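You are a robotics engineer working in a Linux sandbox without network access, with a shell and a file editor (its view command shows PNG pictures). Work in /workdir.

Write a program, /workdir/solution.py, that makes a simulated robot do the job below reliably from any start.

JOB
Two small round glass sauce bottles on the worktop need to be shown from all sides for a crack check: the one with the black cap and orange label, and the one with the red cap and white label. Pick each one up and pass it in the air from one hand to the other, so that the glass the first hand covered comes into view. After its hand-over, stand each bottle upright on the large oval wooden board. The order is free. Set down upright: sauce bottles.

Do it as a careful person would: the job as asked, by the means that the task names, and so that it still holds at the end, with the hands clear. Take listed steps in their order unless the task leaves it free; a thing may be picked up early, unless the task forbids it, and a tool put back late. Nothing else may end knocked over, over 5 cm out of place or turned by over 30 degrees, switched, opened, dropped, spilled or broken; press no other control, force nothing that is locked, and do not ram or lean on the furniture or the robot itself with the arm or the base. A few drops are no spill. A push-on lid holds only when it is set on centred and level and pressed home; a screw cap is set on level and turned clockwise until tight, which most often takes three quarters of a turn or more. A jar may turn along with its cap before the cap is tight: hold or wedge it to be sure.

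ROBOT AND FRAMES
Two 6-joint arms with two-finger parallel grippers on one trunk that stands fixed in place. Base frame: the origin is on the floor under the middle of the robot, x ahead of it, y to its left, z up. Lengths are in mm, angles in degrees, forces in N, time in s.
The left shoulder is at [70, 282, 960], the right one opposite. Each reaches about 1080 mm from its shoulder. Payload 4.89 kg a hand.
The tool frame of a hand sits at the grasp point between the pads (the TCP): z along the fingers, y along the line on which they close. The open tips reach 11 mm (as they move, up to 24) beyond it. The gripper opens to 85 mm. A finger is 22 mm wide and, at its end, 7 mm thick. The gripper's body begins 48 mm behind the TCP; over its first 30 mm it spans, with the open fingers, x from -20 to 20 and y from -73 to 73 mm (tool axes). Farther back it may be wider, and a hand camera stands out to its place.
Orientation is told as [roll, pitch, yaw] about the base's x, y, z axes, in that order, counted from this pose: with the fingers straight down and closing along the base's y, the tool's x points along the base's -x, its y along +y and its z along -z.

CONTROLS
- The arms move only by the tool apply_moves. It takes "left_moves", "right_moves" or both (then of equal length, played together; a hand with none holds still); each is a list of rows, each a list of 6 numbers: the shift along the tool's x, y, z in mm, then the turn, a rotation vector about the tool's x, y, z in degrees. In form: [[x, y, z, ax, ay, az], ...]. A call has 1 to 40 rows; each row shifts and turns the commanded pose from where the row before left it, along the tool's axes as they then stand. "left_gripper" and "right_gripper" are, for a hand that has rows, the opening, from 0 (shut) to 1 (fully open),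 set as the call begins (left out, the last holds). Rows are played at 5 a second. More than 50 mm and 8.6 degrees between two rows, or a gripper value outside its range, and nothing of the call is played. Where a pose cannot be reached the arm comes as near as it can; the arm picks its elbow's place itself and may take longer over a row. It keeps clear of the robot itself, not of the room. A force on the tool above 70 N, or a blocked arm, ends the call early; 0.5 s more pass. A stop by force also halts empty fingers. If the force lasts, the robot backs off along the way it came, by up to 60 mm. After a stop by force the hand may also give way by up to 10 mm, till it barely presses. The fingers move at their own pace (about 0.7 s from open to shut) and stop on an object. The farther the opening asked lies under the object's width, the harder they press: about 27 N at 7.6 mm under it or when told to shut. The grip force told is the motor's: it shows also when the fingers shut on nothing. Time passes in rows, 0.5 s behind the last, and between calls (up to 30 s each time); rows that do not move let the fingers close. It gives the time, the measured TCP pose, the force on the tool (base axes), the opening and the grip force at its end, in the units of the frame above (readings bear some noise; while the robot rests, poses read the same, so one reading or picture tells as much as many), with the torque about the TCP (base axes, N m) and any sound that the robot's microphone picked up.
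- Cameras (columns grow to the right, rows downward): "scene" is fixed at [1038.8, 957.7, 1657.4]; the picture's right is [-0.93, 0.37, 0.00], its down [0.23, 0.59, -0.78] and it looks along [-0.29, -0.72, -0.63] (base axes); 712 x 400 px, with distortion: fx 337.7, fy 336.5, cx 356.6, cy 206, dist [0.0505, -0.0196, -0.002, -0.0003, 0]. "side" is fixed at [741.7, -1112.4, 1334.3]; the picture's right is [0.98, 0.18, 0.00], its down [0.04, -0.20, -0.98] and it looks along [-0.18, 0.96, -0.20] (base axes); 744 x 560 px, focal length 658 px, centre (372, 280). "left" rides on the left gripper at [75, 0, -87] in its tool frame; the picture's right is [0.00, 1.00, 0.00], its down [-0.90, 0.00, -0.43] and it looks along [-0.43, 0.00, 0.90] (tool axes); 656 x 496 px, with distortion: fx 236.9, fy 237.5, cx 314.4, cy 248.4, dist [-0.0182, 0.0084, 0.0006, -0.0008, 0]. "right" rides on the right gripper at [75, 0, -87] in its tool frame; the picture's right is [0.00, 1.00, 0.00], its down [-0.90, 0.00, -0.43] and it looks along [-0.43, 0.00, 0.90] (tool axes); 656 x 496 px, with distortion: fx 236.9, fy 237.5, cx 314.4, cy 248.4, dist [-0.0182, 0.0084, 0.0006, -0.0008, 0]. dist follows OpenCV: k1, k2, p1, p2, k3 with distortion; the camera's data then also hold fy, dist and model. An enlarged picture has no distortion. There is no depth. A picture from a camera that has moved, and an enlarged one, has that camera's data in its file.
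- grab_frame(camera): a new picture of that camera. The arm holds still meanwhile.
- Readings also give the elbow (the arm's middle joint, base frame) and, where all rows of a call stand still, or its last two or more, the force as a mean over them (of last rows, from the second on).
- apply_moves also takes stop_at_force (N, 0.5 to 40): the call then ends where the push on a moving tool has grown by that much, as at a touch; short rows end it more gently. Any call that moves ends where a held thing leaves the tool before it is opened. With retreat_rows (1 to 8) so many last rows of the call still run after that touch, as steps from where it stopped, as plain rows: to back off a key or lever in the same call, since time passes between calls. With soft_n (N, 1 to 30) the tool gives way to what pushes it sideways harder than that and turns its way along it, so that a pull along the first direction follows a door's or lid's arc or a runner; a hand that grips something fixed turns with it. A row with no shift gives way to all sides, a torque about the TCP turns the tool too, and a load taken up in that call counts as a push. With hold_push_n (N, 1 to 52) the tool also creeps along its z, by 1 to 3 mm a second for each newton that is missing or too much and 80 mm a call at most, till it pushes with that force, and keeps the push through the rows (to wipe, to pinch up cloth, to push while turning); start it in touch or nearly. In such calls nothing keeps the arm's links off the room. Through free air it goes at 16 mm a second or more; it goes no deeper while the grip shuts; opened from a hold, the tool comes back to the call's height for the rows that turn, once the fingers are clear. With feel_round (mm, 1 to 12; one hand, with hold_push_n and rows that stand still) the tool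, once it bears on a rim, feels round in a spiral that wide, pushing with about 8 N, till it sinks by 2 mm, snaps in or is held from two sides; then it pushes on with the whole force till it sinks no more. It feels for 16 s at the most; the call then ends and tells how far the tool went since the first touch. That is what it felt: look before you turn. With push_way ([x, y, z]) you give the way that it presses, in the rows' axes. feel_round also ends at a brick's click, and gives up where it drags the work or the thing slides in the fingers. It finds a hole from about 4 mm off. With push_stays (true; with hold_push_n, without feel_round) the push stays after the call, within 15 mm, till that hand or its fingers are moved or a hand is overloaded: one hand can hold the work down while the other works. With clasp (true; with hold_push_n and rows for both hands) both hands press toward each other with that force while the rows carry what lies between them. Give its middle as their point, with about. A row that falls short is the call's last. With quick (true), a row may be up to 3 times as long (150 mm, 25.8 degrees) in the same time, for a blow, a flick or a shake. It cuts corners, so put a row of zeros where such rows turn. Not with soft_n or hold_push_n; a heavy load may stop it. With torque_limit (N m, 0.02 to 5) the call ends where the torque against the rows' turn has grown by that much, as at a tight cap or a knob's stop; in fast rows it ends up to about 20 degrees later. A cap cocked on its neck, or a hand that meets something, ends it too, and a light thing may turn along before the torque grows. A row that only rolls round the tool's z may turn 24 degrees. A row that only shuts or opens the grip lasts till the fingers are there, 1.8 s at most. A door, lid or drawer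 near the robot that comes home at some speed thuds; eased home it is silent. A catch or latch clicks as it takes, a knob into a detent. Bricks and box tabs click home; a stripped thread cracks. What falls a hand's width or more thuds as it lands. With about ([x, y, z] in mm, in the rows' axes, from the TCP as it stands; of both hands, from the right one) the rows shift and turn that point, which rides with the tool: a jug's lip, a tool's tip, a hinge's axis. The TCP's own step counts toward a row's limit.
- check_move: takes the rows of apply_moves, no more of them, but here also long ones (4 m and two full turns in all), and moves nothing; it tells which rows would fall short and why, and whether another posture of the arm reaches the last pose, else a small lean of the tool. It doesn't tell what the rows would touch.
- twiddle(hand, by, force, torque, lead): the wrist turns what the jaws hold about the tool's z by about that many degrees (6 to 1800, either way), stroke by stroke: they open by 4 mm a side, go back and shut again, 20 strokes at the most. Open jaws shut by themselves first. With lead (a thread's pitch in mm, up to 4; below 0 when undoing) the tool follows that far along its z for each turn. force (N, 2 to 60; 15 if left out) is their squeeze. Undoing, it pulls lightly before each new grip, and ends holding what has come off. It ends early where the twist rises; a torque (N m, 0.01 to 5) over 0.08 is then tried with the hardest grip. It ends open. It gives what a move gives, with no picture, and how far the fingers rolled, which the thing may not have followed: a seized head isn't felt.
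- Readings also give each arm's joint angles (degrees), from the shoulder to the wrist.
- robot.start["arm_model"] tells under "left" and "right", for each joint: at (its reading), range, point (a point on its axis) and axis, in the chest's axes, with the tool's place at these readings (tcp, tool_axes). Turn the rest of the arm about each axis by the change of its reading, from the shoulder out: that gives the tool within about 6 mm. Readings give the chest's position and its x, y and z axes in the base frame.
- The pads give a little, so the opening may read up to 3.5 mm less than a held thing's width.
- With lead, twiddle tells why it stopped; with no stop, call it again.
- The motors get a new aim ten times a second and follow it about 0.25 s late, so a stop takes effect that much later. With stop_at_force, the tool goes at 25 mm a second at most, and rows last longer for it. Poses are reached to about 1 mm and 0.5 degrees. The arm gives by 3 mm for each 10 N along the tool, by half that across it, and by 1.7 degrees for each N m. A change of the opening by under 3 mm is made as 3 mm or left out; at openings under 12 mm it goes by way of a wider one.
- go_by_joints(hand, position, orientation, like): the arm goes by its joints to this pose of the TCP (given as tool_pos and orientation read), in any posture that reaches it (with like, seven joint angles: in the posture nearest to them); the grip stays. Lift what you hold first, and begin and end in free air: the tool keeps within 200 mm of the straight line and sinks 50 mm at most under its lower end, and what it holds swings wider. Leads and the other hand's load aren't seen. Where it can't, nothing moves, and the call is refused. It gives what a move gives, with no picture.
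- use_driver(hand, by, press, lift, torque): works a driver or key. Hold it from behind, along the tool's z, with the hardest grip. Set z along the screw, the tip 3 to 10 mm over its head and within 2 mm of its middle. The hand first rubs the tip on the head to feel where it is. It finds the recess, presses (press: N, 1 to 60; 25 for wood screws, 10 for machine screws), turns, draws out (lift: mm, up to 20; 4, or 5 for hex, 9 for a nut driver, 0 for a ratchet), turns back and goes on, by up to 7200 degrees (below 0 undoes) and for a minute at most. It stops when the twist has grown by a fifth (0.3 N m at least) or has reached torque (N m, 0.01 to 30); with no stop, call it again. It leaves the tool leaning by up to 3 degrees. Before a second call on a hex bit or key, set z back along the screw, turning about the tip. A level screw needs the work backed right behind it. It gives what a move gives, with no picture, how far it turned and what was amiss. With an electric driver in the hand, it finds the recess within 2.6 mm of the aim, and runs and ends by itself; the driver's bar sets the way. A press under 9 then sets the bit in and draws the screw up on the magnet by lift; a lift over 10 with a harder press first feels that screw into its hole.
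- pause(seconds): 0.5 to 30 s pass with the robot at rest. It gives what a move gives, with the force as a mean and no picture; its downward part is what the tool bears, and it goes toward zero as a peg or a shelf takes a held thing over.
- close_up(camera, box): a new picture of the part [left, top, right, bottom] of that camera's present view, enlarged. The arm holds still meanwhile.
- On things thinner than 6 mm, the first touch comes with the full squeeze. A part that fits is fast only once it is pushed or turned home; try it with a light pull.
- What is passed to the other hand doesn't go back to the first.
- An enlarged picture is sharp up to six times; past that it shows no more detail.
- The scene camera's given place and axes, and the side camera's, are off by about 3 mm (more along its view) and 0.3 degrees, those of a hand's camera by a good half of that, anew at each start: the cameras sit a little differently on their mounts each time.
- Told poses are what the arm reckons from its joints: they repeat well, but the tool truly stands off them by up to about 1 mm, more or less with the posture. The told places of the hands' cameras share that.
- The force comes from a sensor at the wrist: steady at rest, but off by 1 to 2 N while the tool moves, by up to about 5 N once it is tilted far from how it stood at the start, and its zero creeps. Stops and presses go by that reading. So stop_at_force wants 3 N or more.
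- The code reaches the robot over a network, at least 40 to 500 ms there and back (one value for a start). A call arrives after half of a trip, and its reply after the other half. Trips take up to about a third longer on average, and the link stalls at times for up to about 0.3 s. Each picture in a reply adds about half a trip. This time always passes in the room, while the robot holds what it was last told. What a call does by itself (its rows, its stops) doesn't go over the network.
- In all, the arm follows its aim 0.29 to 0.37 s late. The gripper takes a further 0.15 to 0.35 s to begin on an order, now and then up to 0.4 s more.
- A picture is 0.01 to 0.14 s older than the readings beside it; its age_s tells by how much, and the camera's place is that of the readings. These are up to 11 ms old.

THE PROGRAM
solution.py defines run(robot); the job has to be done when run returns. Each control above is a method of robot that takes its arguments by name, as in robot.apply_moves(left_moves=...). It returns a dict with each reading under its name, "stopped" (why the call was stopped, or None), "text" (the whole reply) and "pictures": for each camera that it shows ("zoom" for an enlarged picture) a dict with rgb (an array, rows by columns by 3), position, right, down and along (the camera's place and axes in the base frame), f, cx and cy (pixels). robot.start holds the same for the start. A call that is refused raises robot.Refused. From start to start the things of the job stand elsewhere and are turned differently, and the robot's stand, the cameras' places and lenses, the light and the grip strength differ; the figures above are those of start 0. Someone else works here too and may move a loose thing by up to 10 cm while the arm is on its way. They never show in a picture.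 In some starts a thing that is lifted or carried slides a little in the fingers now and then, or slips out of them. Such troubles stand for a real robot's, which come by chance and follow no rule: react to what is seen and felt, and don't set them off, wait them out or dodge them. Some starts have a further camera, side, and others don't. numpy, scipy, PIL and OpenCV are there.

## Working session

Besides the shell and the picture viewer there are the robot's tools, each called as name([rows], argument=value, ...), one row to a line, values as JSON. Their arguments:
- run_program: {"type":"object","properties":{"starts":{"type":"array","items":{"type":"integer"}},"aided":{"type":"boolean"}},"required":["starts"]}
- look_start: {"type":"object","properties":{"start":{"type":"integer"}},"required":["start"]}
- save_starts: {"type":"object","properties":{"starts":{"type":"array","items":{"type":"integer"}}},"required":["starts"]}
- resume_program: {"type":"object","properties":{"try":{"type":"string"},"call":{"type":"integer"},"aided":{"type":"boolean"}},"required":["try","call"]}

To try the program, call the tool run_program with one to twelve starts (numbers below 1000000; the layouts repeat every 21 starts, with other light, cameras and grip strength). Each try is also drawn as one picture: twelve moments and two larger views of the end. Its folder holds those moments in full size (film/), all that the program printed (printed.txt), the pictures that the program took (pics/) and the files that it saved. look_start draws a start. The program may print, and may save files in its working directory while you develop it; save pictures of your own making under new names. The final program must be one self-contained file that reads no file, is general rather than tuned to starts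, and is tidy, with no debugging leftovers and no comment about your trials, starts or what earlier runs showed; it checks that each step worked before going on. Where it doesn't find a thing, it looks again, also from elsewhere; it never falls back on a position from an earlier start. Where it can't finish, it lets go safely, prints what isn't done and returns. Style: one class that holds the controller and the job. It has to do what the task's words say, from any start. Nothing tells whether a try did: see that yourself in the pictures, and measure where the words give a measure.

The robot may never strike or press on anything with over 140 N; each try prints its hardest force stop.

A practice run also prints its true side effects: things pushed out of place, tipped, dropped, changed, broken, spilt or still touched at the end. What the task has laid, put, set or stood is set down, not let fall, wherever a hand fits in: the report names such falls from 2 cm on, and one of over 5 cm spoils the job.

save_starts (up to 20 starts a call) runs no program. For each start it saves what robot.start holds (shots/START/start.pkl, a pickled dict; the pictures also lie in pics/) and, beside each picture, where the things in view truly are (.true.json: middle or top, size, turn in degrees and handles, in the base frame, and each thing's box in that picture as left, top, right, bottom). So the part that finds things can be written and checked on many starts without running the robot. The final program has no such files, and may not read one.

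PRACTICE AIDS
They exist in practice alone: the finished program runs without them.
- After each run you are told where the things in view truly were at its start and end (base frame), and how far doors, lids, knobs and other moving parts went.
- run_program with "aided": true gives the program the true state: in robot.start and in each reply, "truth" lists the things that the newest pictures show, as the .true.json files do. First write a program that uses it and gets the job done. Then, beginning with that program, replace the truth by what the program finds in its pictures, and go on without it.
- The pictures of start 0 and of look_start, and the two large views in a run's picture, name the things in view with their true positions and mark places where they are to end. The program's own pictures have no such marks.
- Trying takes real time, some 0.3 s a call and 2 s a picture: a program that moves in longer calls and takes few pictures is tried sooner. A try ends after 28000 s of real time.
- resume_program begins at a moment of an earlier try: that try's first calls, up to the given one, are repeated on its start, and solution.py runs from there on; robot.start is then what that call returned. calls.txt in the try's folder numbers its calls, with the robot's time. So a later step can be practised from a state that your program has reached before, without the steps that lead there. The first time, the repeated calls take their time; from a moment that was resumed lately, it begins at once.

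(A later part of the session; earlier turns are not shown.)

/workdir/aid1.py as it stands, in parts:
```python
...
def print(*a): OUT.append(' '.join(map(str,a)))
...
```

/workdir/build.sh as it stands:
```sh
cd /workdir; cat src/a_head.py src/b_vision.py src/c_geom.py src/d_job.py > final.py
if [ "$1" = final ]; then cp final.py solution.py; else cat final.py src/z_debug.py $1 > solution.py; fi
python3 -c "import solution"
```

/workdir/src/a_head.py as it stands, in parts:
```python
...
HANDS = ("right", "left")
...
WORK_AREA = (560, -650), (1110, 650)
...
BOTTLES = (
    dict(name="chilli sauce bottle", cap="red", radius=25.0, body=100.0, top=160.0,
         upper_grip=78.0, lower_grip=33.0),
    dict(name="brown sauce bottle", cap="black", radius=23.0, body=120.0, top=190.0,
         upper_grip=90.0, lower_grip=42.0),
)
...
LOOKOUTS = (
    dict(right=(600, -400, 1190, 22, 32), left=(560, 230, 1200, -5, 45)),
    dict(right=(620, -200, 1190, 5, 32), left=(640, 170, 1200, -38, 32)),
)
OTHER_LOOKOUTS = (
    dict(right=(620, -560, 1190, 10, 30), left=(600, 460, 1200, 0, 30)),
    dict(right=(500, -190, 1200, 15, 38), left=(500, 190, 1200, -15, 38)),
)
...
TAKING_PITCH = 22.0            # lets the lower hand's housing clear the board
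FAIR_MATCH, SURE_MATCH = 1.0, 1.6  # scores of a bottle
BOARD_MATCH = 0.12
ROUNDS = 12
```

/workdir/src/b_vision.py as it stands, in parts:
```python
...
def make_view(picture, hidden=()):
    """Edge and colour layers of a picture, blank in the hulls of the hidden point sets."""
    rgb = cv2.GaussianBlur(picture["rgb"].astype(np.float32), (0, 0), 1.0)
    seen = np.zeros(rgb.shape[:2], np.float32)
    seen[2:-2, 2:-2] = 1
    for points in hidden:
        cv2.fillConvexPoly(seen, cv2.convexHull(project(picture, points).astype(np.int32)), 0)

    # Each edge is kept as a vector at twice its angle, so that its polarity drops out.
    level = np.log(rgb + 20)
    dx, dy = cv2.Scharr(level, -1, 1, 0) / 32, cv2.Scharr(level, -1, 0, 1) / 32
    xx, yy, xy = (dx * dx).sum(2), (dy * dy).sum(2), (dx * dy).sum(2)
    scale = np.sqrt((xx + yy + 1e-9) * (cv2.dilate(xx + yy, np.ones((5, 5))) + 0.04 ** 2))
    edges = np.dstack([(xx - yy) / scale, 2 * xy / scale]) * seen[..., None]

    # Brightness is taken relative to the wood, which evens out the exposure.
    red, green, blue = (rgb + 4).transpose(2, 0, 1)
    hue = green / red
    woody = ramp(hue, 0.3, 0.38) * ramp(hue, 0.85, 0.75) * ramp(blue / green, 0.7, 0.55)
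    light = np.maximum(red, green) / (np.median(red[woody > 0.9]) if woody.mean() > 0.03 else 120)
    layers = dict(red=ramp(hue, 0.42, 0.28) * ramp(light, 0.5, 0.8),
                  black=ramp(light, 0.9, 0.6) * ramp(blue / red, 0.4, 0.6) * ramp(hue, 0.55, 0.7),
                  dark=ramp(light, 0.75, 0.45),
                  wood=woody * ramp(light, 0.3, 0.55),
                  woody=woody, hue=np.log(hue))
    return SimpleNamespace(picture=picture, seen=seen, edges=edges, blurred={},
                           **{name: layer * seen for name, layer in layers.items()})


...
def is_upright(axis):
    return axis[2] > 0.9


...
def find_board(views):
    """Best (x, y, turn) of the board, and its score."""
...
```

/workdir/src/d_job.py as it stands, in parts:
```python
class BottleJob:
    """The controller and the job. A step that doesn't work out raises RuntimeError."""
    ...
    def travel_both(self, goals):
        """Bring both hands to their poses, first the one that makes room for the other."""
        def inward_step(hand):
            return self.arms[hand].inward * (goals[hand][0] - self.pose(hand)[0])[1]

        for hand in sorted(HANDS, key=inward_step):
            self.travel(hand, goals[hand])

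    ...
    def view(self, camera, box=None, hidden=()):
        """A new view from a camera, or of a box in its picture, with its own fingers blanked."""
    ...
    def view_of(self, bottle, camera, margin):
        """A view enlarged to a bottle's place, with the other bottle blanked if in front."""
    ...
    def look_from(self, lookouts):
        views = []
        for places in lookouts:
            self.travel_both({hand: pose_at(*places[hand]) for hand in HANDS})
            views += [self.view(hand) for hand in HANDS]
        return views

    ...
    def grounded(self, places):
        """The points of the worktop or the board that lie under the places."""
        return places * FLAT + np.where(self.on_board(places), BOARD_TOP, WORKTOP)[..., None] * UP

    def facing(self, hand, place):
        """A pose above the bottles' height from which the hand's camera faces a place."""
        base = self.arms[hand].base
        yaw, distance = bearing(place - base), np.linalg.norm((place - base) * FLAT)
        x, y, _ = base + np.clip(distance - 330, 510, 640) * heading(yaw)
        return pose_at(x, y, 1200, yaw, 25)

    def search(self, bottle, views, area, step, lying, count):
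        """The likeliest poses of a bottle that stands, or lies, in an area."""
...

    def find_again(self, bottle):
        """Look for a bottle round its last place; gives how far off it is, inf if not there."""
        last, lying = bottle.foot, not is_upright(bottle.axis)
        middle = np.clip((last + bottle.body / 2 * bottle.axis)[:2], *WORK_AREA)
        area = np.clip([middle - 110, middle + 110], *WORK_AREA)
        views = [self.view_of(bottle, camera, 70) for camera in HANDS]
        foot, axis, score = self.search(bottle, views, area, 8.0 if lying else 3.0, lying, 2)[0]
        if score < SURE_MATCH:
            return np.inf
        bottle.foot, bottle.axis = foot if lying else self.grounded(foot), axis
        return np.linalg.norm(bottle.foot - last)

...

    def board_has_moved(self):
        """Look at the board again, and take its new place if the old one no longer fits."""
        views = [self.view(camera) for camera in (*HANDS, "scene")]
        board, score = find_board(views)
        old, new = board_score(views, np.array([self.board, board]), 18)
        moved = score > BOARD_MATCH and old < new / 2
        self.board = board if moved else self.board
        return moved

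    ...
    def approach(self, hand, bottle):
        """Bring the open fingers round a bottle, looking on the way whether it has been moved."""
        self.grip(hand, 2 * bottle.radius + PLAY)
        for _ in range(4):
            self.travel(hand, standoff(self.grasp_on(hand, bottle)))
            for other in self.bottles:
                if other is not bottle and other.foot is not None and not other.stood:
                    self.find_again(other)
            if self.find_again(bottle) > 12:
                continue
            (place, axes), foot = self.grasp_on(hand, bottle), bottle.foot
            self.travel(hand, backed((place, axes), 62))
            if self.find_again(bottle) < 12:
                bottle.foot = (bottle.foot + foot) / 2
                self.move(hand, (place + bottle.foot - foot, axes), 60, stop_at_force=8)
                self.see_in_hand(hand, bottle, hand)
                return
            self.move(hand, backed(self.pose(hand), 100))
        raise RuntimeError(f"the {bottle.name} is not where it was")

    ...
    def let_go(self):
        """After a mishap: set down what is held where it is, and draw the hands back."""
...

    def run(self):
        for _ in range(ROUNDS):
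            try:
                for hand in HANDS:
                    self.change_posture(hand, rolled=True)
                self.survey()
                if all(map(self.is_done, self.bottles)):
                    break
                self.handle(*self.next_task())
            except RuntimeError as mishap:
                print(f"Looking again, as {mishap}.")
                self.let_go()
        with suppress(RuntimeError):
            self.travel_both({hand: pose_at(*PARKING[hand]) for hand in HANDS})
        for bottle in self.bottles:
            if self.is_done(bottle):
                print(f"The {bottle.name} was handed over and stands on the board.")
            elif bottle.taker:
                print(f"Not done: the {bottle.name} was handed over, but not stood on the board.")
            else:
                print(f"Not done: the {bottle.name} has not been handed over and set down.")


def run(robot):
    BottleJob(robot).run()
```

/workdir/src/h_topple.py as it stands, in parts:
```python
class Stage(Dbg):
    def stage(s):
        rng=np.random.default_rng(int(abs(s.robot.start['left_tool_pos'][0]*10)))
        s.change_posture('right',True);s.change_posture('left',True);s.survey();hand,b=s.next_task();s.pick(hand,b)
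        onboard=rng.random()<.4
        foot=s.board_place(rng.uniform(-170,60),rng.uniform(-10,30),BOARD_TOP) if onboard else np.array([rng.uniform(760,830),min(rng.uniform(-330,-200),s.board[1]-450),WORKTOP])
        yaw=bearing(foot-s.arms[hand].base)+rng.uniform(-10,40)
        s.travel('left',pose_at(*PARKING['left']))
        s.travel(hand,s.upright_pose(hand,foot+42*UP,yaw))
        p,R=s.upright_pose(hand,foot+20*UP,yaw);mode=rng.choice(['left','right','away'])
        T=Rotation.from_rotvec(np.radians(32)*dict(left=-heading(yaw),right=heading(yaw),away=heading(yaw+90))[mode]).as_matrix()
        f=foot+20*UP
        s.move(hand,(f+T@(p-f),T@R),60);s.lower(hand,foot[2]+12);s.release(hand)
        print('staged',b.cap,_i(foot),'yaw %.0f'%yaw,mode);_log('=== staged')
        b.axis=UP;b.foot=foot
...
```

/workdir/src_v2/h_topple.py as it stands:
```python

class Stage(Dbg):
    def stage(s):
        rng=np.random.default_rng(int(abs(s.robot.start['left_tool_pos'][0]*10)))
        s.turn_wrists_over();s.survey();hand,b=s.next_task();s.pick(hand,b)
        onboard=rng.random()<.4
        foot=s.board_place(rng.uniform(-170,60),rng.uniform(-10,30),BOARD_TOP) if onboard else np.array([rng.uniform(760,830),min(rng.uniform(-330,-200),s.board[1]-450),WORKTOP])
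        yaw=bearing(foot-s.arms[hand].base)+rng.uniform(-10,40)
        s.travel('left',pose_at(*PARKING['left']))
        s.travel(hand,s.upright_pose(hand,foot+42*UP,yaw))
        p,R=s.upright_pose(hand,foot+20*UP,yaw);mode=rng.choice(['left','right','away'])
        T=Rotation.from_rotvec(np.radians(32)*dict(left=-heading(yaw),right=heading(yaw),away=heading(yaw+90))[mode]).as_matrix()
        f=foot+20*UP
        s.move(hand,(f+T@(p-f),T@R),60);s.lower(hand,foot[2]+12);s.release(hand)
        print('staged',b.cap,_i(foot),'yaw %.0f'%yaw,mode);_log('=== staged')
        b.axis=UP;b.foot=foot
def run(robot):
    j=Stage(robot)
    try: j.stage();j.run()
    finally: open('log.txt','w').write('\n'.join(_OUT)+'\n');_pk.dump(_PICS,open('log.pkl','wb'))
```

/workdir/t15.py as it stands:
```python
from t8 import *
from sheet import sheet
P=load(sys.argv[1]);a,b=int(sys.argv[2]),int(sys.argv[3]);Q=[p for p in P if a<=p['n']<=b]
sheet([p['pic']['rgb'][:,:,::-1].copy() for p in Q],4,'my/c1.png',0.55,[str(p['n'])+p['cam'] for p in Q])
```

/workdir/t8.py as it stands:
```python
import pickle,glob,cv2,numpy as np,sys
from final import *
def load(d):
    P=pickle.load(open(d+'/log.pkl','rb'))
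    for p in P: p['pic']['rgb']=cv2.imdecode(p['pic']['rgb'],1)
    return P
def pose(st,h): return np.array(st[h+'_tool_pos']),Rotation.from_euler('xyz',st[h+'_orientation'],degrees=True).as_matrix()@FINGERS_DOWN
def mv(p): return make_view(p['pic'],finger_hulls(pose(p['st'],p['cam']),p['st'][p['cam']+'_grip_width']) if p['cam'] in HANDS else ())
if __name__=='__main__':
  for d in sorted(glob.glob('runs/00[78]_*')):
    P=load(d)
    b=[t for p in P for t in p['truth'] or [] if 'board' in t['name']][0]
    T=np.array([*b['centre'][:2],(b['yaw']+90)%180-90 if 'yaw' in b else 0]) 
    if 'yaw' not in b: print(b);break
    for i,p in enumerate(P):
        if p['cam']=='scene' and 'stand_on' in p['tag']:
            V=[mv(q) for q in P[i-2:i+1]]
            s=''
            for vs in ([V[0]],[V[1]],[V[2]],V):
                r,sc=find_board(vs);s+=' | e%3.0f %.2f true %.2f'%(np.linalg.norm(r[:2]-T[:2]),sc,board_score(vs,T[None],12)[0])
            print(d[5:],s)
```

View /workdir/runs/025_start300/film.png

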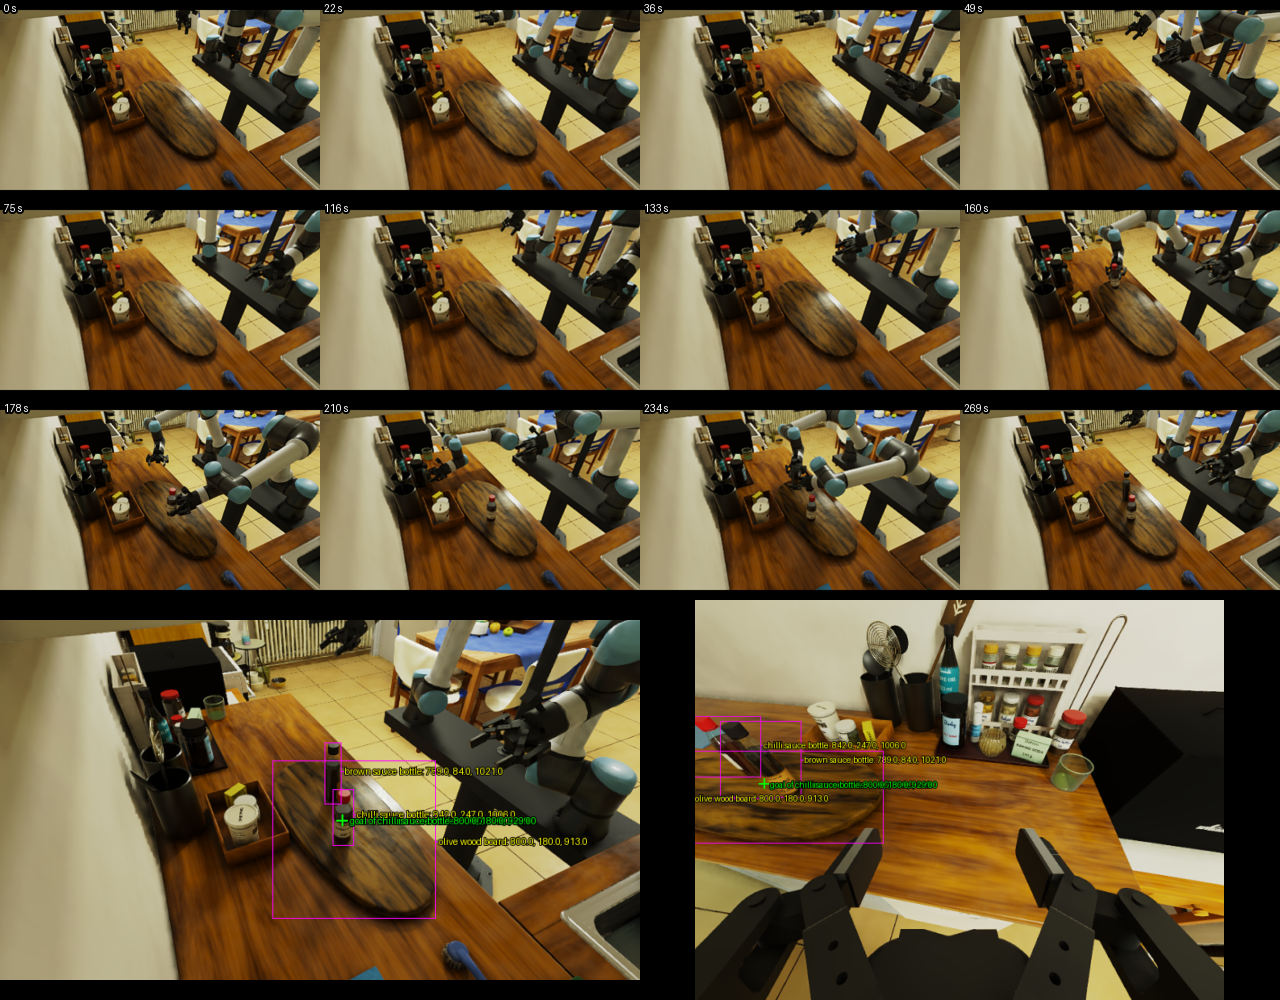

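```bash
cd /workdir && awk '{printf "%s:%s ",$1,substr($4,1,2)}' runs/025_start300/calls.txt | fold -w 200; echo; ls runs/025_start300/pics | grep png | tr '\n' ' '; cat sheet.py
```

```text
1:ap 2:ap 3:ap 4:ch 5:ch 6:ch 7:ch 8:ch 9:ch 10:ch 11:ch 12:ch 13:ch 14:ch 15:ch 16:ch 17:ap 18:ap 19:ap 20:ap 21:ap 22:ch 23:ch 24:ch 25:ch 26:ch 27:ch 28:ch 29:ch 30:ch 31:ch 32:ch 33:ch 34:ch 35:ap
 36:ap 37:ap 38:ap 39:gr 40:gr 41:ap 42:ap 43:gr 44:gr 45:gr 46:ap 47:ap 48:cl 49:cl 50:ap 51:ap 52:cl 53:cl 54:ap 55:ap 56:gr 57:gr 58:ap 59:ap 60:gr 61:gr 62:gr 63:ap 64:ap 65:cl 66:cl 67:cl 68:cl 6
9:ap 70:ap 71:cl 72:cl 73:ap 74:ap 75:ap 76:ap 77:cl 78:cl 79:cl 80:cl 81:ap 82:gr 83:cl 84:ap 85:gr 86:ap 87:ap 88:gr 89:ap 90:ap 91:ap 92:ap 93:ap 94:ap 95:cl 96:ap 97:ap 98:ap 99:ap 100:cl 101:ap 1
02:gr 103:gr 104:gr 105:cl 106:ap 107:ap 108:ap 109:ap 110:ap 111:ap 112:cl 113:cl 114:ap 115:ap 116:cl 117:cl 118:ap 119:ap 120:cl 121:cl 122:ap 123:gr 124:cl 125:ap 126:gr 127:ap 128:ap 129:gr 130:a
p 131:ap 132:ap 133:ap 134:ap 135:ap 136:gr 137:ap 138:ap 139:ap 140:ap 141:cl 142:ap 143:gr 144:gr 145:gr 146:cl 147:ap 148:ap 149:ap 150:ap 151:ap 152:ap 153:cl 154:cl 155:ap 156:ap 157:cl 158:cl 15
9:ap 160:ap 
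000_left.png 000_right.png 000_scene.png 000_side.png 045_right.png 046_left.png 050_right.png 051_left.png 052_scene.png 056_zoom.png 057_zoom.png 061_zoom.png 062_zoom.png 066_right.png 067_left.png 071_right.png 072_left.png 073_scene.png 077_zoom.png 078_zoom.png 079_zoom.png 080_zoom.png 084_zoom.png 085_zoom.png 091_zoom.png 092_zoom.png 093_zoom.png 094_zoom.png 096_right.png 097_zoom.png 100_right.png 103_right.png 112_zoom.png 118_zoom.png 120_right.png 121_left.png 123_scene.png 124_zoom.png 132_zoom.png 133_zoom.png 137_zoom.png 138_zoom.png 141_zoom.png 142_zoom.png 144_right.png 145_zoom.png 148_right.png 151_right.png 159_left.png 165_zoom.png 167_right.png 168_left.png 169_scene.png 170_zoom.png 178_zoom.png 179_zoom.png 182_zoom.png 183_zoom.png import cv2,sys,numpy as np
def sheet(files,cols,out,scale=1.0,labels=None):
    ims=[cv2.imread(f) if isinstance(f,str) else f for f in files]
    h=max(i.shape[0] for i in ims); w=max(i.shape[1] for i in ims)
    rows=(len(ims)+cols-1)//cols
    S=np.zeros((rows*h,cols*w,3),np.uint8)
    for k,i in enumerate(ims):
        r,c=divmod(k,cols); S[r*h:r*h+i.shape[0],c*w:c*w+i.shape[1]]=i
        if labels: cv2.putText(S,str(labels[k]),(c*w+5,r*h+22),0,0.7,(0,255,0),2)
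    if scale!=1: S=cv2.resize(S,None,fx=scale,fy=scale,interpolation=cv2.INTER_AREA if scale<1 else cv2.INTER_CUBIC)
    cv2.imwrite(out,S)
```

```bash
cd /workdir && cp solution.py cand1.py && sh build.sh
```

```text
(no output)
```

run_program(starts=[300,27,48,69], aided=true)

```text
start 300: the program ran to its end; ended at 199 s after 141 calls; force stops 0; side effects: none; picture: runs/026_start300/film.png
truly, at the start (base frame, mm): brown sauce bottle middle [1067.0, -201.0, 995.0], turned -148.0 degrees; olive wood board middle [800.0, 180.0, 913.0], turned -177.0 degrees; chilli sauce bottle middle [991.0, -201.0, 980.0], turned 85.0 degrees
truly, at the end (base frame, mm): brown sauce bottle middle [791.0, 82.0, 1021.0], turned -65.0 degrees; olive wood board middle [800.0, 180.0, 913.0], turned -177.0 degrees; chilli sauce bottle middle [844.0, 245.0, 1006.0], turned 180.0 degrees
The chilli sauce bottle was handed over and stands on the board.
The brown sauce bottle was handed over and stands on the board.

start 27: the program ran to its end; ended at 237 s after 141 calls; force stops 0; side effects: none; picture: runs/026_start27/film.png
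truly, at the start (base frame, mm): brown sauce bottle middle [1067.0, -201.0, 995.0], turned -148.0 degrees; olive wood board middle [800.0, 180.0, 913.0], turned -177.0 degrees; chilli sauce bottle middle [991.0, -201.0, 980.0], turned 85.0 degrees
truly, at the end (base frame, mm): brown sauce bottle middle [789.0, 85.0, 1021.0], turned -64.0 degrees; olive wood board middle [800.0, 180.0, 913.0], turned -177.0 degrees; chilli sauce bottle middle [847.0, 246.0, 1006.0], turned 179.0 degrees
The chilli sauce bottle was handed over and stands on the board.
The brown sauce bottle was handed over and stands on the board.

start 48: the program ran to its end; ended at 210 s after 141 calls; force stops 0; side effects: none; picture: runs/026_start48/film.png
truly, at the start (base frame, mm): brown sauce bottle middle [1067.0, -201.0, 995.0], turned -148.0 degrees; olive wood board middle [800.0, 180.0, 913.0], turned -177.0 degrees; chilli sauce bottle middle [991.0, -201.0, 980.0], turned 85.0 degrees
truly, at the end (base frame, mm): brown sauce bottle middle [792.0, 84.0, 1021.0], turned -65.0 degrees; olive wood board middle [800.0, 180.0, 913.0], turned -177.0 degrees; chilli sauce bottle middle [847.0, 247.0, 1006.0], turned 180.0 degrees
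The chilli sauce bottle was handed over and stands on the board.
The brown sauce bottle was handed over and stands on the board.

start 69: the program ran to its end; ended at 313 s after 167 calls; force stops 0; side effects: none; picture: runs/026_start69/film.png
truly, at the start (base frame, mm): brown sauce bottle middle [1067.0, -201.0, 995.0], turned -148.0 degrees; olive wood board middle [800.0, 180.0, 913.0], turned -177.0 degrees; chilli sauce bottle middle [991.0, -201.0, 980.0], turned 85.0 degrees
truly, at the end (base frame, mm): brown sauce bottle middle [787.0, 87.0, 1021.0], turned -59.0 degrees; olive wood board middle [800.0, 180.0, 913.0], turned -177.0 degrees; chilli sauce bottle middle [841.0, 250.0, 1006.0], turned 179.0 degrees
The chilli sauce bottle was handed over and stands on the board.
The brown sauce bottle was handed over and stands on the board.
```

```bash
cd /workdir && python3 an.py runs/026_*; for s in 300 27 48 69; do echo == $s; awk '/grip\/pick/{exit} /^    /' runs/026_start$s/log.txt | sed 's/find_bottle.search.//;s/    //' | head -44 | tr '\n' ';' | fold -w 220; echo; done
```

```text
approach/pick 8 e11@48 z-6..4 s1.86@300 med2.9 lean0
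board 14 e14@48 z0..0 s0.26@48 med0.4 lean0
check_hold/hand_over 16 e7@48 z-6..3 s1.67@27 med2.3 lean1
check_hold/pick 8 e12@48 z-6..5 s1.70@300 med2.8 lean0
check_hold/stand_on_board 8 e7@48 z-2..4 s2.01@27 med2.5 lean1
false find_again/approach 2 max 1.20@48
false find_again/confirm 15 max 1.45@69
false survey 24 max 1.61@69
find_again/approach 19 e4@27 z-3..4 s1.60@27 med3.2 lean0
find_again/confirm 24 e5@48 z-4..4 s1.60@69 med3.2 lean0
survey 9 e5@48 z-2..4 s0.48@27 med1.0 lean0
== 300
board [802,167,2] 0.57;fit red survey [995,-202,904] lean [0,0] 2.67;fit red survey [568,475,901] lean [0,0] 0.47;fit red survey [567,493,897] lean [0,0] 0.38;fit red find_again/confirm [993,-201,902] lean [0,0] 4.03;fit
 red find_again/confirm [988,-201,904] lean [0,0] 3.35;fit black survey [565,445,901] lean [0,0] 0.41;fit black survey [1069,-202,904] lean [0,0] 0.82;fit black survey [565,424,898] lean [0,0] 0.28;fit black find_again/c
onfirm [1070,-202,903] lean [0,0] 2.18;fit black find_again/confirm [1061,-247,904] lean [0,0] 0.67;fit black find_again/approach [1066,-200,903] lean [0,0] 1.89;fit black find_again/approach [1085,-198,901] lean [0,0] 1
.35;fit red find_again/approach [991,-201,903] lean [0,0] 4.34;fit red find_again/approach [1005,-199,899] lean [0,0] 1.96;fit red find_again/approach [991,-201,902] lean [0,0] 3.75;fit red find_again/approach [1003,-199
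,899] lean [0,0] 1.63;fit red approach/pick [993,-201,902] lean [0,0] 3.48;
== 27
board [803,171,2] 0.56;fit red survey [995,-201,901] lean [0,0] 2.25;fit red survey [568,479,900] lean [0,0] 0.57;fit red survey [567,495,900] lean [0,0] 0.41;fit red find_again/confirm [995,-201,899] lean [0,0] 3.30;fit
 red find_again/confirm [985,-199,904] lean [0,0] 1.94;fit black survey [565,449,899] lean [0,0] 0.39;fit black survey [1069,-201,899] lean [0,0] 0.48;fit black survey [563,430,904] lean [0,0] 0.33;fit black find_again/c
onfirm [1068,-200,902] lean [0,0] 1.92;fit black find_again/confirm [1103,-135,904] lean [0,0] 0.70;fit black find_again/approach [1070,-201,897] lean [0,0] 1.60;fit black find_again/approach [1064,-199,898] lean [0,0] 1
.48;fit red find_again/approach [995,-202,899] lean [0,0] 3.96;fit red find_again/approach [982,-204,903] lean [0,0] 1.51;fit red find_again/approach [993,-201,899] lean [0,0] 3.47;fit red find_again/approach [982,-204,9
01] lean [0,0] 1.36;fit red approach/pick [997,-201,898] lean [0,0] 3.09;
== 48
board [803,170,2] 0.53;fit red survey [996,-202,898] lean [0,0] 2.53;fit red survey [568,475,899] lean [0,0] 0.59;fit red survey [567,460,904] lean [0,0] 0.44;fit red find_again/confirm [995,-202,897] lean [0,0] 3.81;fit
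 red find_again/confirm [983,-203,904] lean [0,0] 1.61;fit black survey [565,448,896] lean [0,0] 0.50;fit black survey [1069,-203,899] lean [0,0] 0.70;fit black survey [563,420,904] lean [0,0] 0.33;fit black find_again/c
onfirm [1072,-202,898] lean [0,0] 2.19;fit black find_again/confirm [1063,-247,899] lean [0,0] 0.78;fit black find_again/approach [1071,-202,897] lean [0,0] 1.87;fit black find_again/approach [1046,-180,898] lean [0,0] 1
.20;fit red find_again/approach [995,-202,898] lean [0,0] 4.17;fit red find_again/approach [982,-205,901] lean [0,0] 1.58;fit red find_again/approach [994,-202,897] lean [0,0] 3.65;fit red find_again/approach [1063,-299,
901] lean [0,0] -0.03;fit red approach/pick [1001,-200,894] lean [0,0] 3.01;
== 69
board [799,174,2] 0.61;fit red survey [993,-202,902] lean [0,0] 2.27;fit red survey [566,490,900] lean [0,0] 0.48;fit red survey [565,476,897] lean [0,0] 0.46;fit red find_again/confirm [991,-202,897] lean [0,0] 3.04;fit
 red find_again/confirm [1067,-196,896] lean [0,0] 0.18;fit black survey [564,450,903] lean [0,0] 0.46;fit black survey [774,615,903] lean [0,0] 0.09;fit black survey [562,435,904] lean [0,0] 0.31;fit black find_again/co
nfirm [559,330,901] lean [0,0] -1.01;fit black find_again/confirm [555,396,896] lean [0,0] -1.01;board [799,173,2] 0.57;fit black survey [1068,-202,904] lean [0,0] 0.58;fit black survey [564,563,898] lean [0,0] 0.16;fit 
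black survey [567,630,896] lean [0,0] 0.07;fit black survey [768,593,930] lean [3,57] 1.61;fit black survey [769,593,928] lean [3,57] 1.60;fit black survey [728,215,953] lean [-3,57] -0.02;fit black find_again/confirm [7
61,594,930] lean [-0,57] 1.45;fit black find_again/confirm [760,594,931] lean [-0,57] 1.45;fit black find_again/confirm [761,592,932] lean [-0,57] 1.43;fit black find_again/confirm [761,594,931] lean [-0,57] 1.45;fit bla
ck find_again/confirm [1063,-201,897] lean [0,0] 1.60;fit black find_again/confirm [1055,-247,896] lean [0,0] 0.66;fit red find_again/approach [991,-202,897] lean [0,0] 3.27;fit red find_again/approach [1000,-203,896] le
an [0,0] 1.93;fit red find_again/approach [989,-203,901] lean [0,0] 2.73;fit red find_again/approach [1000,-204,902] lean [0,0] 1.58;fit red approach/pick [993,-203,903] lean [0,0] 3.79;
```

```bash
cd /workdir && grep -n "confirm" runs/026_start69/log.txt | grep -v fit | head -8 | cut -c1-60; python3 t15.py runs/026_start69 62 75; grep -h "fit" runs/017_start[02]/log.txt runs/022_start[13]/log.txt runs/024_start18/log.txt | grep -v "lean \[-\?[0-9],-\?[0-9]\]" | sed 's/find_bottle.search.//;s/    //' | awk '{print $2,$3,$NF}' | tr '\n' ';' | fold -w 220
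```

```text
19:46 65.3 travel/travel_both/confirm: br[1067,-201,900]t0 o
20:47 67.1 travel/travel_both/confirm: br[1067,-201,900]t0 o
26:50 74.4 travel/travel_both/confirm: br[1067,-201,900]t0 o
27:51 78.9 travel/travel_both/confirm: br[1067,-201,900]t0 o
41:63 125.5 travel/travel_both/confirm: br[1067,-201,900]t0 
42:64 128.8 travel/travel_both/confirm: br[1067,-201,900]t0 
47:69 136.8 travel/travel_both/confirm: br[1067,-201,900]t0 
48:70 141.0 travel/travel_both/confirm: br[1067,-201,900]t0 
black survey 1.98;black survey 0.76;black survey 1.97;black find_again/confirm 3.41;black find_again/confirm 1.84;black find_again/approach 3.14;black find_again/approach 1.79;black find_again/approach 3.52;black find_ag
ain/approach 3.51;black approach/pick 1.95;black check_hold/pick 1.90;black survey 2.36;black survey 0.91;black survey 2.03;black find_again/confirm 4.18;black find_again/confirm 2.34;black find_again/approach 3.87;black
 find_again/approach 2.22;black find_again/approach 3.76;black find_again/approach 2.15;black approach/pick 3.12;black check_hold/pick 2.57;black survey 2.09;black survey 0.93;black survey 0.39;black find_again/confirm 2
.69;black find_again/confirm 1.92;black find_again/approach 3.54;black find_again/approach 2.00;black find_again/approach 3.48;black find_again/approach 1.97;black approach/pick 3.22;black check_hold/pick 2.68;black surv
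ey 2.16;black survey 0.40;black survey 0.58;black find_again/confirm 3.52;black find_again/confirm 2.07;black find_again/approach 3.60;black find_again/approach 1.74;black find_again/approach 3.64;black find_again/approa
ch 1.91;black approach/pick 3.09;black check_hold/pick 2.21;red survey 0.94;red survey 1.73;red survey 0.95;red find_again/confirm 3.35;red find_again/confirm 3.34;red find_again/approach 3.45;red find_again/approach 3.4
6;red find_again/approach 3.48;red find_again/approach 3.46;red approach/approach/pick 3.46;red check_hold/pick 2.91;
```

View /workdir/my/c1.png

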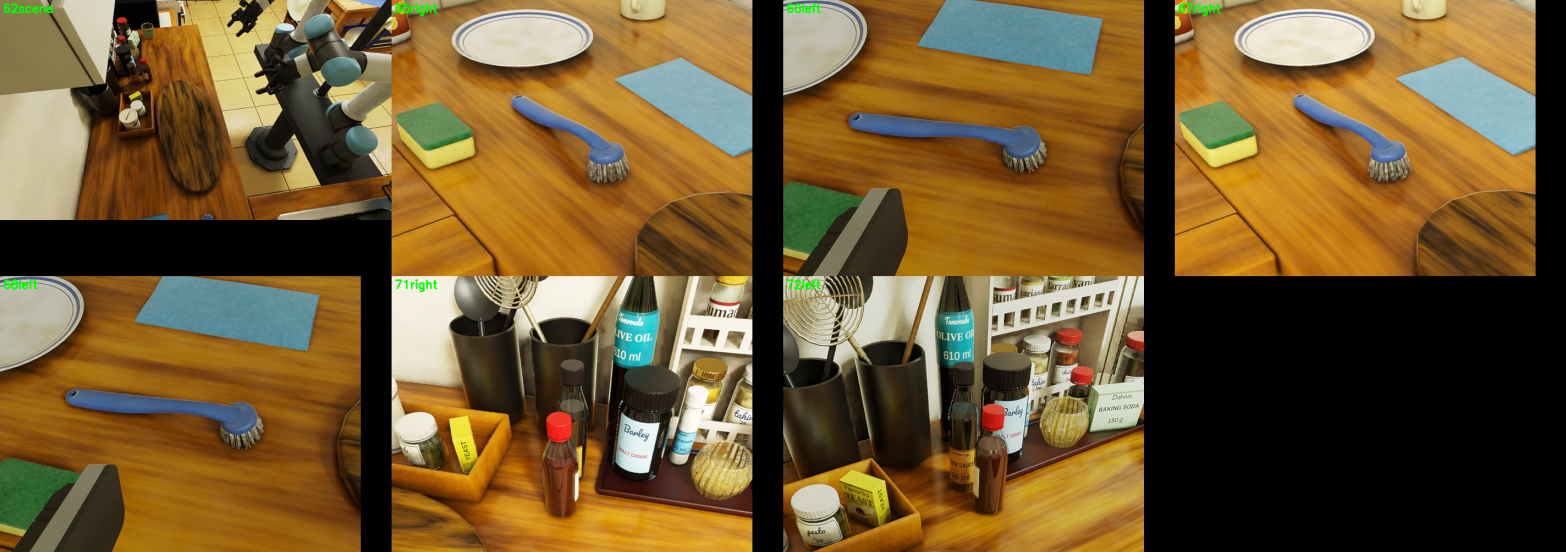

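```bash
cd /workdir && for s in 300 27 48 69; do echo == $s; awk '/release\/stand_on/{f=1} f&&/fit black/' runs/026_start$s/log.txt | sed 's/find_bottle.search.//;s/    fit black //;s/lean .0,0. //' | head -14 | tr '\n' ';' | fold -w 220; echo; done
cat > t19.py <<'E'
from t8 import *
import importlib,final
J=BottleJob.__new__(BottleJob);J.bottles=[SimpleNamespace(**s,foot=None,axis=None) for s in BOTTLES];B=J.bottles[1];J.board=np.array([800,173,2.])
P={p['n']:p for p in load('runs/026_start69')}
for a,b,c,ly in ((65,66,(760,650),True),(71,72,(1067,-201),False)):
    V=[mv(P[a]),mv(P[b])];c=np.array(c)
    print([(f.round(),round(s,2)) for f,_,s in J.search(B,V,np.clip([c-110,c+110],*WORK_AREA),8. if ly else 3.,ly,2)])
E
python3 t19.py
python3 - <<'E'
import os;os.chdir('/workdir')
p='src/b_vision.py';s=open(p).read()
a='''    light = np.maximum(red, green) / (np.median(red[woody > 0.9]) if woody.mean() > 0.03 else 120)
'''
assert a in s
s=s.replace(a,'''    light = (rgb.max(2) + 4) / (np.median(red[woody > 0.9]) if woody.mean() > 0.03 else 120)
''')
open(p,'w').write(s)
E
sh build.sh; python3 t19.py
```

```text
== 300
find_again/confirm [1068,-201,904] 3.21;find_again/confirm [1084,-197,896] 1.94;find_again/approach [1066,-201,904] 3.27;find_again/approach [1080,-196,901] 1.74;find_again/approach [1068,-201,903] 2.85;find_again/approa
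ch [1078,-198,903] 1.11;approach/pick [1070,-201,904] 1.86;check_hold/pick [1069,-200,933] lean [0,-0] 1.70;check_hold/hand_over [829,-6,970] lean [-0,-1] 2.02;check_hold/hand_over [828,2,969] lean [-0,-0] 2.76;check_hol
d/stand_on_board [792,85,970] 2.49;find_again/confirm [792,81,930] 3.43;find_again/confirm [834,110,922] -0.29;
== 27
find_again/confirm [1068,-202,902] 2.90;find_again/confirm [1082,-197,896] 1.49;find_again/approach [1067,-201,902] 3.24;find_again/approach [1081,-198,898] 1.98;find_again/approach [1069,-201,898] 2.48;find_again/approa
ch [1082,-199,898] 1.39;approach/pick [1075,-201,899] 2.79;check_hold/pick [1071,-202,929] lean [0,-0] 2.46;check_hold/hand_over [822,-1,968] lean [-0,-0] 1.67;check_hold/hand_over [823,6,964] lean [0,-1] 2.37;check_hold
/stand_on_board [792,91,967] 2.88;find_again/confirm [791,85,926] 3.14;find_again/confirm [832,113,922] -0.38;
== 48
find_again/confirm [1070,-202,898] 3.21;find_again/confirm [1057,-248,903] 0.55;find_again/approach [1069,-201,898] 3.29;find_again/approach [1060,-199,902] 2.26;find_again/approach [1070,-202,898] 2.71;find_again/approa
ch [1078,-202,897] 1.73;approach/pick [1078,-202,899] 2.64;check_hold/pick [1074,-201,928] lean [0,-0] 2.37;check_hold/hand_over [827,-4,962] lean [-1,-1] 2.16;check_hold/hand_over [827,6,963] 2.97;check_hold/stand_on_bo
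ard [794,91,972] lean [-0,-0] 3.16;find_again/confirm [795,84,924] 3.45;find_again/confirm [800,85,922] 2.06;
== 69
survey [1066,-201,904] 0.98;survey [563,450,902] 0.44;survey [564,455,897] 0.44;find_again/confirm [1067,-202,897] 2.33;find_again/confirm [1075,-200,896] 1.63;find_again/approach [1065,-202,898] 2.30;find_again/approach
 [1079,-198,897] 1.48;find_again/approach [1065,-203,903] 1.65;find_again/approach [1088,-199,904] 1.27;approach/pick [1071,-203,904] 2.67;check_hold/pick [1070,-203,935] lean [0,-0] 1.93;check_hold/hand_over [823,-1,957
] 2.22;check_hold/hand_over [822,7,966] lean [1,-1] 2.75;check_hold/stand_on_board [789,89,970] lean [-0,-0] 2.88;
[(array([761., 594., 930.]), np.float64(1.45)), (array([760., 594., 932.]), np.float64(1.43))]
[(array([ 990., -202.,  896.]), np.float64(1.19)), (array([1065., -202.,  896.]), np.float64(1.01))]
[(array([761., 594., 931.]), np.float64(0.99)), (array([761., 594., 932.]), np.float64(0.99))]
[(array([ 990., -202.,  896.]), np.float64(1.19)), (array([1065., -202.,  896.]), np.float64(1.01))]
```

```bash
cd /workdir && python3 - <<'E'
def sub(p,pairs):
    s=open(p).read()
    for a,b in pairs:
        assert s.count(a)==1,(p,a,s.count(a))
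        s=s.replace(a,b)
    open(p,'w').write(s)
s=open('src/d_job.py').read()
a=s.index('    def find_again');b=s.index('    def board_has_moved')
s=s[:a]+'''    def find_again(self, bottle, expected):
        """Look for a bottle round its last place; gives how far off it is, inf if not there.

        If it is expected, a fair match at that very place will do.
        """
        last, lying = bottle.foot, not is_upright(bottle.axis)
        middle = np.clip((last + bottle.body / 2 * bottle.axis)[:2], *WORK_AREA)
        area = np.clip([middle - 110, middle + 110], *WORK_AREA)
        views = [self.view_of(bottle, camera, 70) for camera in HANDS]
        foot, axis, score = self.search(bottle, views, area, 8.0 if lying else 3.0, lying, 2)[0]
        foot = foot if lying else self.grounded(foot)
        off, sure = np.linalg.norm(foot - last), FALLEN_MATCH if lying else SURE_MATCH
        if score < (FAIR_MATCH if expected and off < SAME_PLACE else sure):
            return np.inf
        bottle.foot, bottle.axis = foot, axis
        return off

    def confirm(self, bottle):
        """Face a bottle's supposed place with both cameras, and forget it if nothing is there."""
        self.travel_both({hand: self.facing(hand, bottle.foot) for hand in HANDS})
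        if self.find_again(bottle, expected=False) == np.inf:
            bottle.foot = bottle.axis = None

    def discover(self, bottle, views, lying):
        """Search the whole work area for a bottle, and try the likeliest places from near."""
        for foot, axis, score in self.search(bottle, views, WORK_AREA, 12 if lying else 5, lying, 3):
            if bottle.foot is None and score > FAINT_MATCH:
                bottle.foot, bottle.axis = foot, axis
                self.confirm(bottle)

    def survey(self, fallen_too):
        """Find the bottles where they were, else from the lookouts, else from the other ones."""
        for bottle in self.bottles:
            if bottle.foot is not None:
                self.confirm(bottle)
        views = []
        for lookouts in (LOOKOUTS, OTHER_LOOKOUTS):
            if all(bottle.foot is not None for bottle in self.bottles):
                return
            views += self.look_from(lookouts)
            board, score = find_board([*views, self.view("scene")])
            if score < BOARD_MATCH:
                continue
            self.board = board
            for lying, bottle in product({False, fallen_too}, self.bottles):
                if bottle.foot is None:
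                    self.discover(bottle, views, lying)

'''+s[b:]
s=s.replace("product({False, fallen_too}, self.bottles)","product((False, True) if fallen_too else (False,), self.bottles)")
s=s.replace("""        for foot, axis, score in self.search(bottle, views, WORK_AREA, 12 if lying else 5, lying, 3):
""","""        step = 12.0 if lying else 5.0
        for foot, axis, score in self.search(bottle, views, WORK_AREA, step, lying, 3):
""")
open('src/d_job.py','w').write(s)
sub('src/d_job.py',[
("self.find_again(other)","self.find_again(other, expected=True)"),
("self.find_again(bottle) > 12","self.find_again(bottle, expected=True) > SAME_PLACE"),
("self.find_again(bottle) < 12","self.find_again(bottle, expected=True) < SAME_PLACE"),
('''    def run(self):
        for _ in range(ROUNDS):''','''    def run(self):
        troubled = False
        for _ in range(ROUNDS):'''),
("self.survey()","self.survey(fallen_too=troubled)"),
('''                self.let_go()
''','''                troubled = True
                self.let_go()
'''),
])
sub('src/a_head.py',[
('''FAIR_MATCH, SURE_MATCH = 1.0, 1.6  # scores of a bottle
BOARD_MATCH = 0.12
ROUNDS = 12
''','''SAME_PLACE = 12.0              # two sightings this near each other agree
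ROUNDS = 12

# Scores of a bottle: worth a closer look, enough where it is expected, enough for a standing and
# for a fallen one anywhere.
FAINT_MATCH, FAIR_MATCH, SURE_MATCH, FALLEN_MATCH = 0.4, 1.0, 1.6, 2.1
BOARD_MATCH = 0.12
'''),
])
sub('src/h_topple.py',[("s.survey()","s.survey(False)")])
E
sh build.sh; awk 'length>100{print FILENAME":"FNR": "length": "$0}' src/[a-d]_*.py; ls t*.py; sed -n 1,40p t13.py 2>/dev/null | head -30
```

```text
t1.py
t10.py
t11.py
t12.py
t13.py
t14.py
t15.py
t16.py
t17.py
t18.py
t19.py
t2.py
t3.py
t4.py
t5.py
t6.py
t7.py
t8.py
t9.py
from t8 import *
from sheet import sheet
B={b['cap']:SimpleNamespace(**b) for b in BOTTLES}
P=load('runs/010_start106');Q=[p for p in P if 95<=p['n']<=109]
foot=np.array([754.,333,926]);ims=[];lab=[]
for p in Q:
    if p['cam']=='scene': continue
    v=mv(p);c=bottle_cues(v,B['black'],foot[None],UP[None],2)
    seen=np.mean([s[0] for _,s in c.values()])
    if seen>.05: print(p['n'],p['cam'],'%.2f'%seen,'%.2f'%bottle_score([v],B['black'],foot[None],UP[None],2)[0],' '.join('%s %.1f'%(k[:7],a[0]) for k,(a,s) in c.items()))
    ims.append(p['pic']['rgb'][:,:,::-1].copy());lab.append(str(p['n'])+p['cam'])
sheet(ims[:4]+ims[6:10],4,'my/c1.png',0.55,lab[:4]+lab[6:10])
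```

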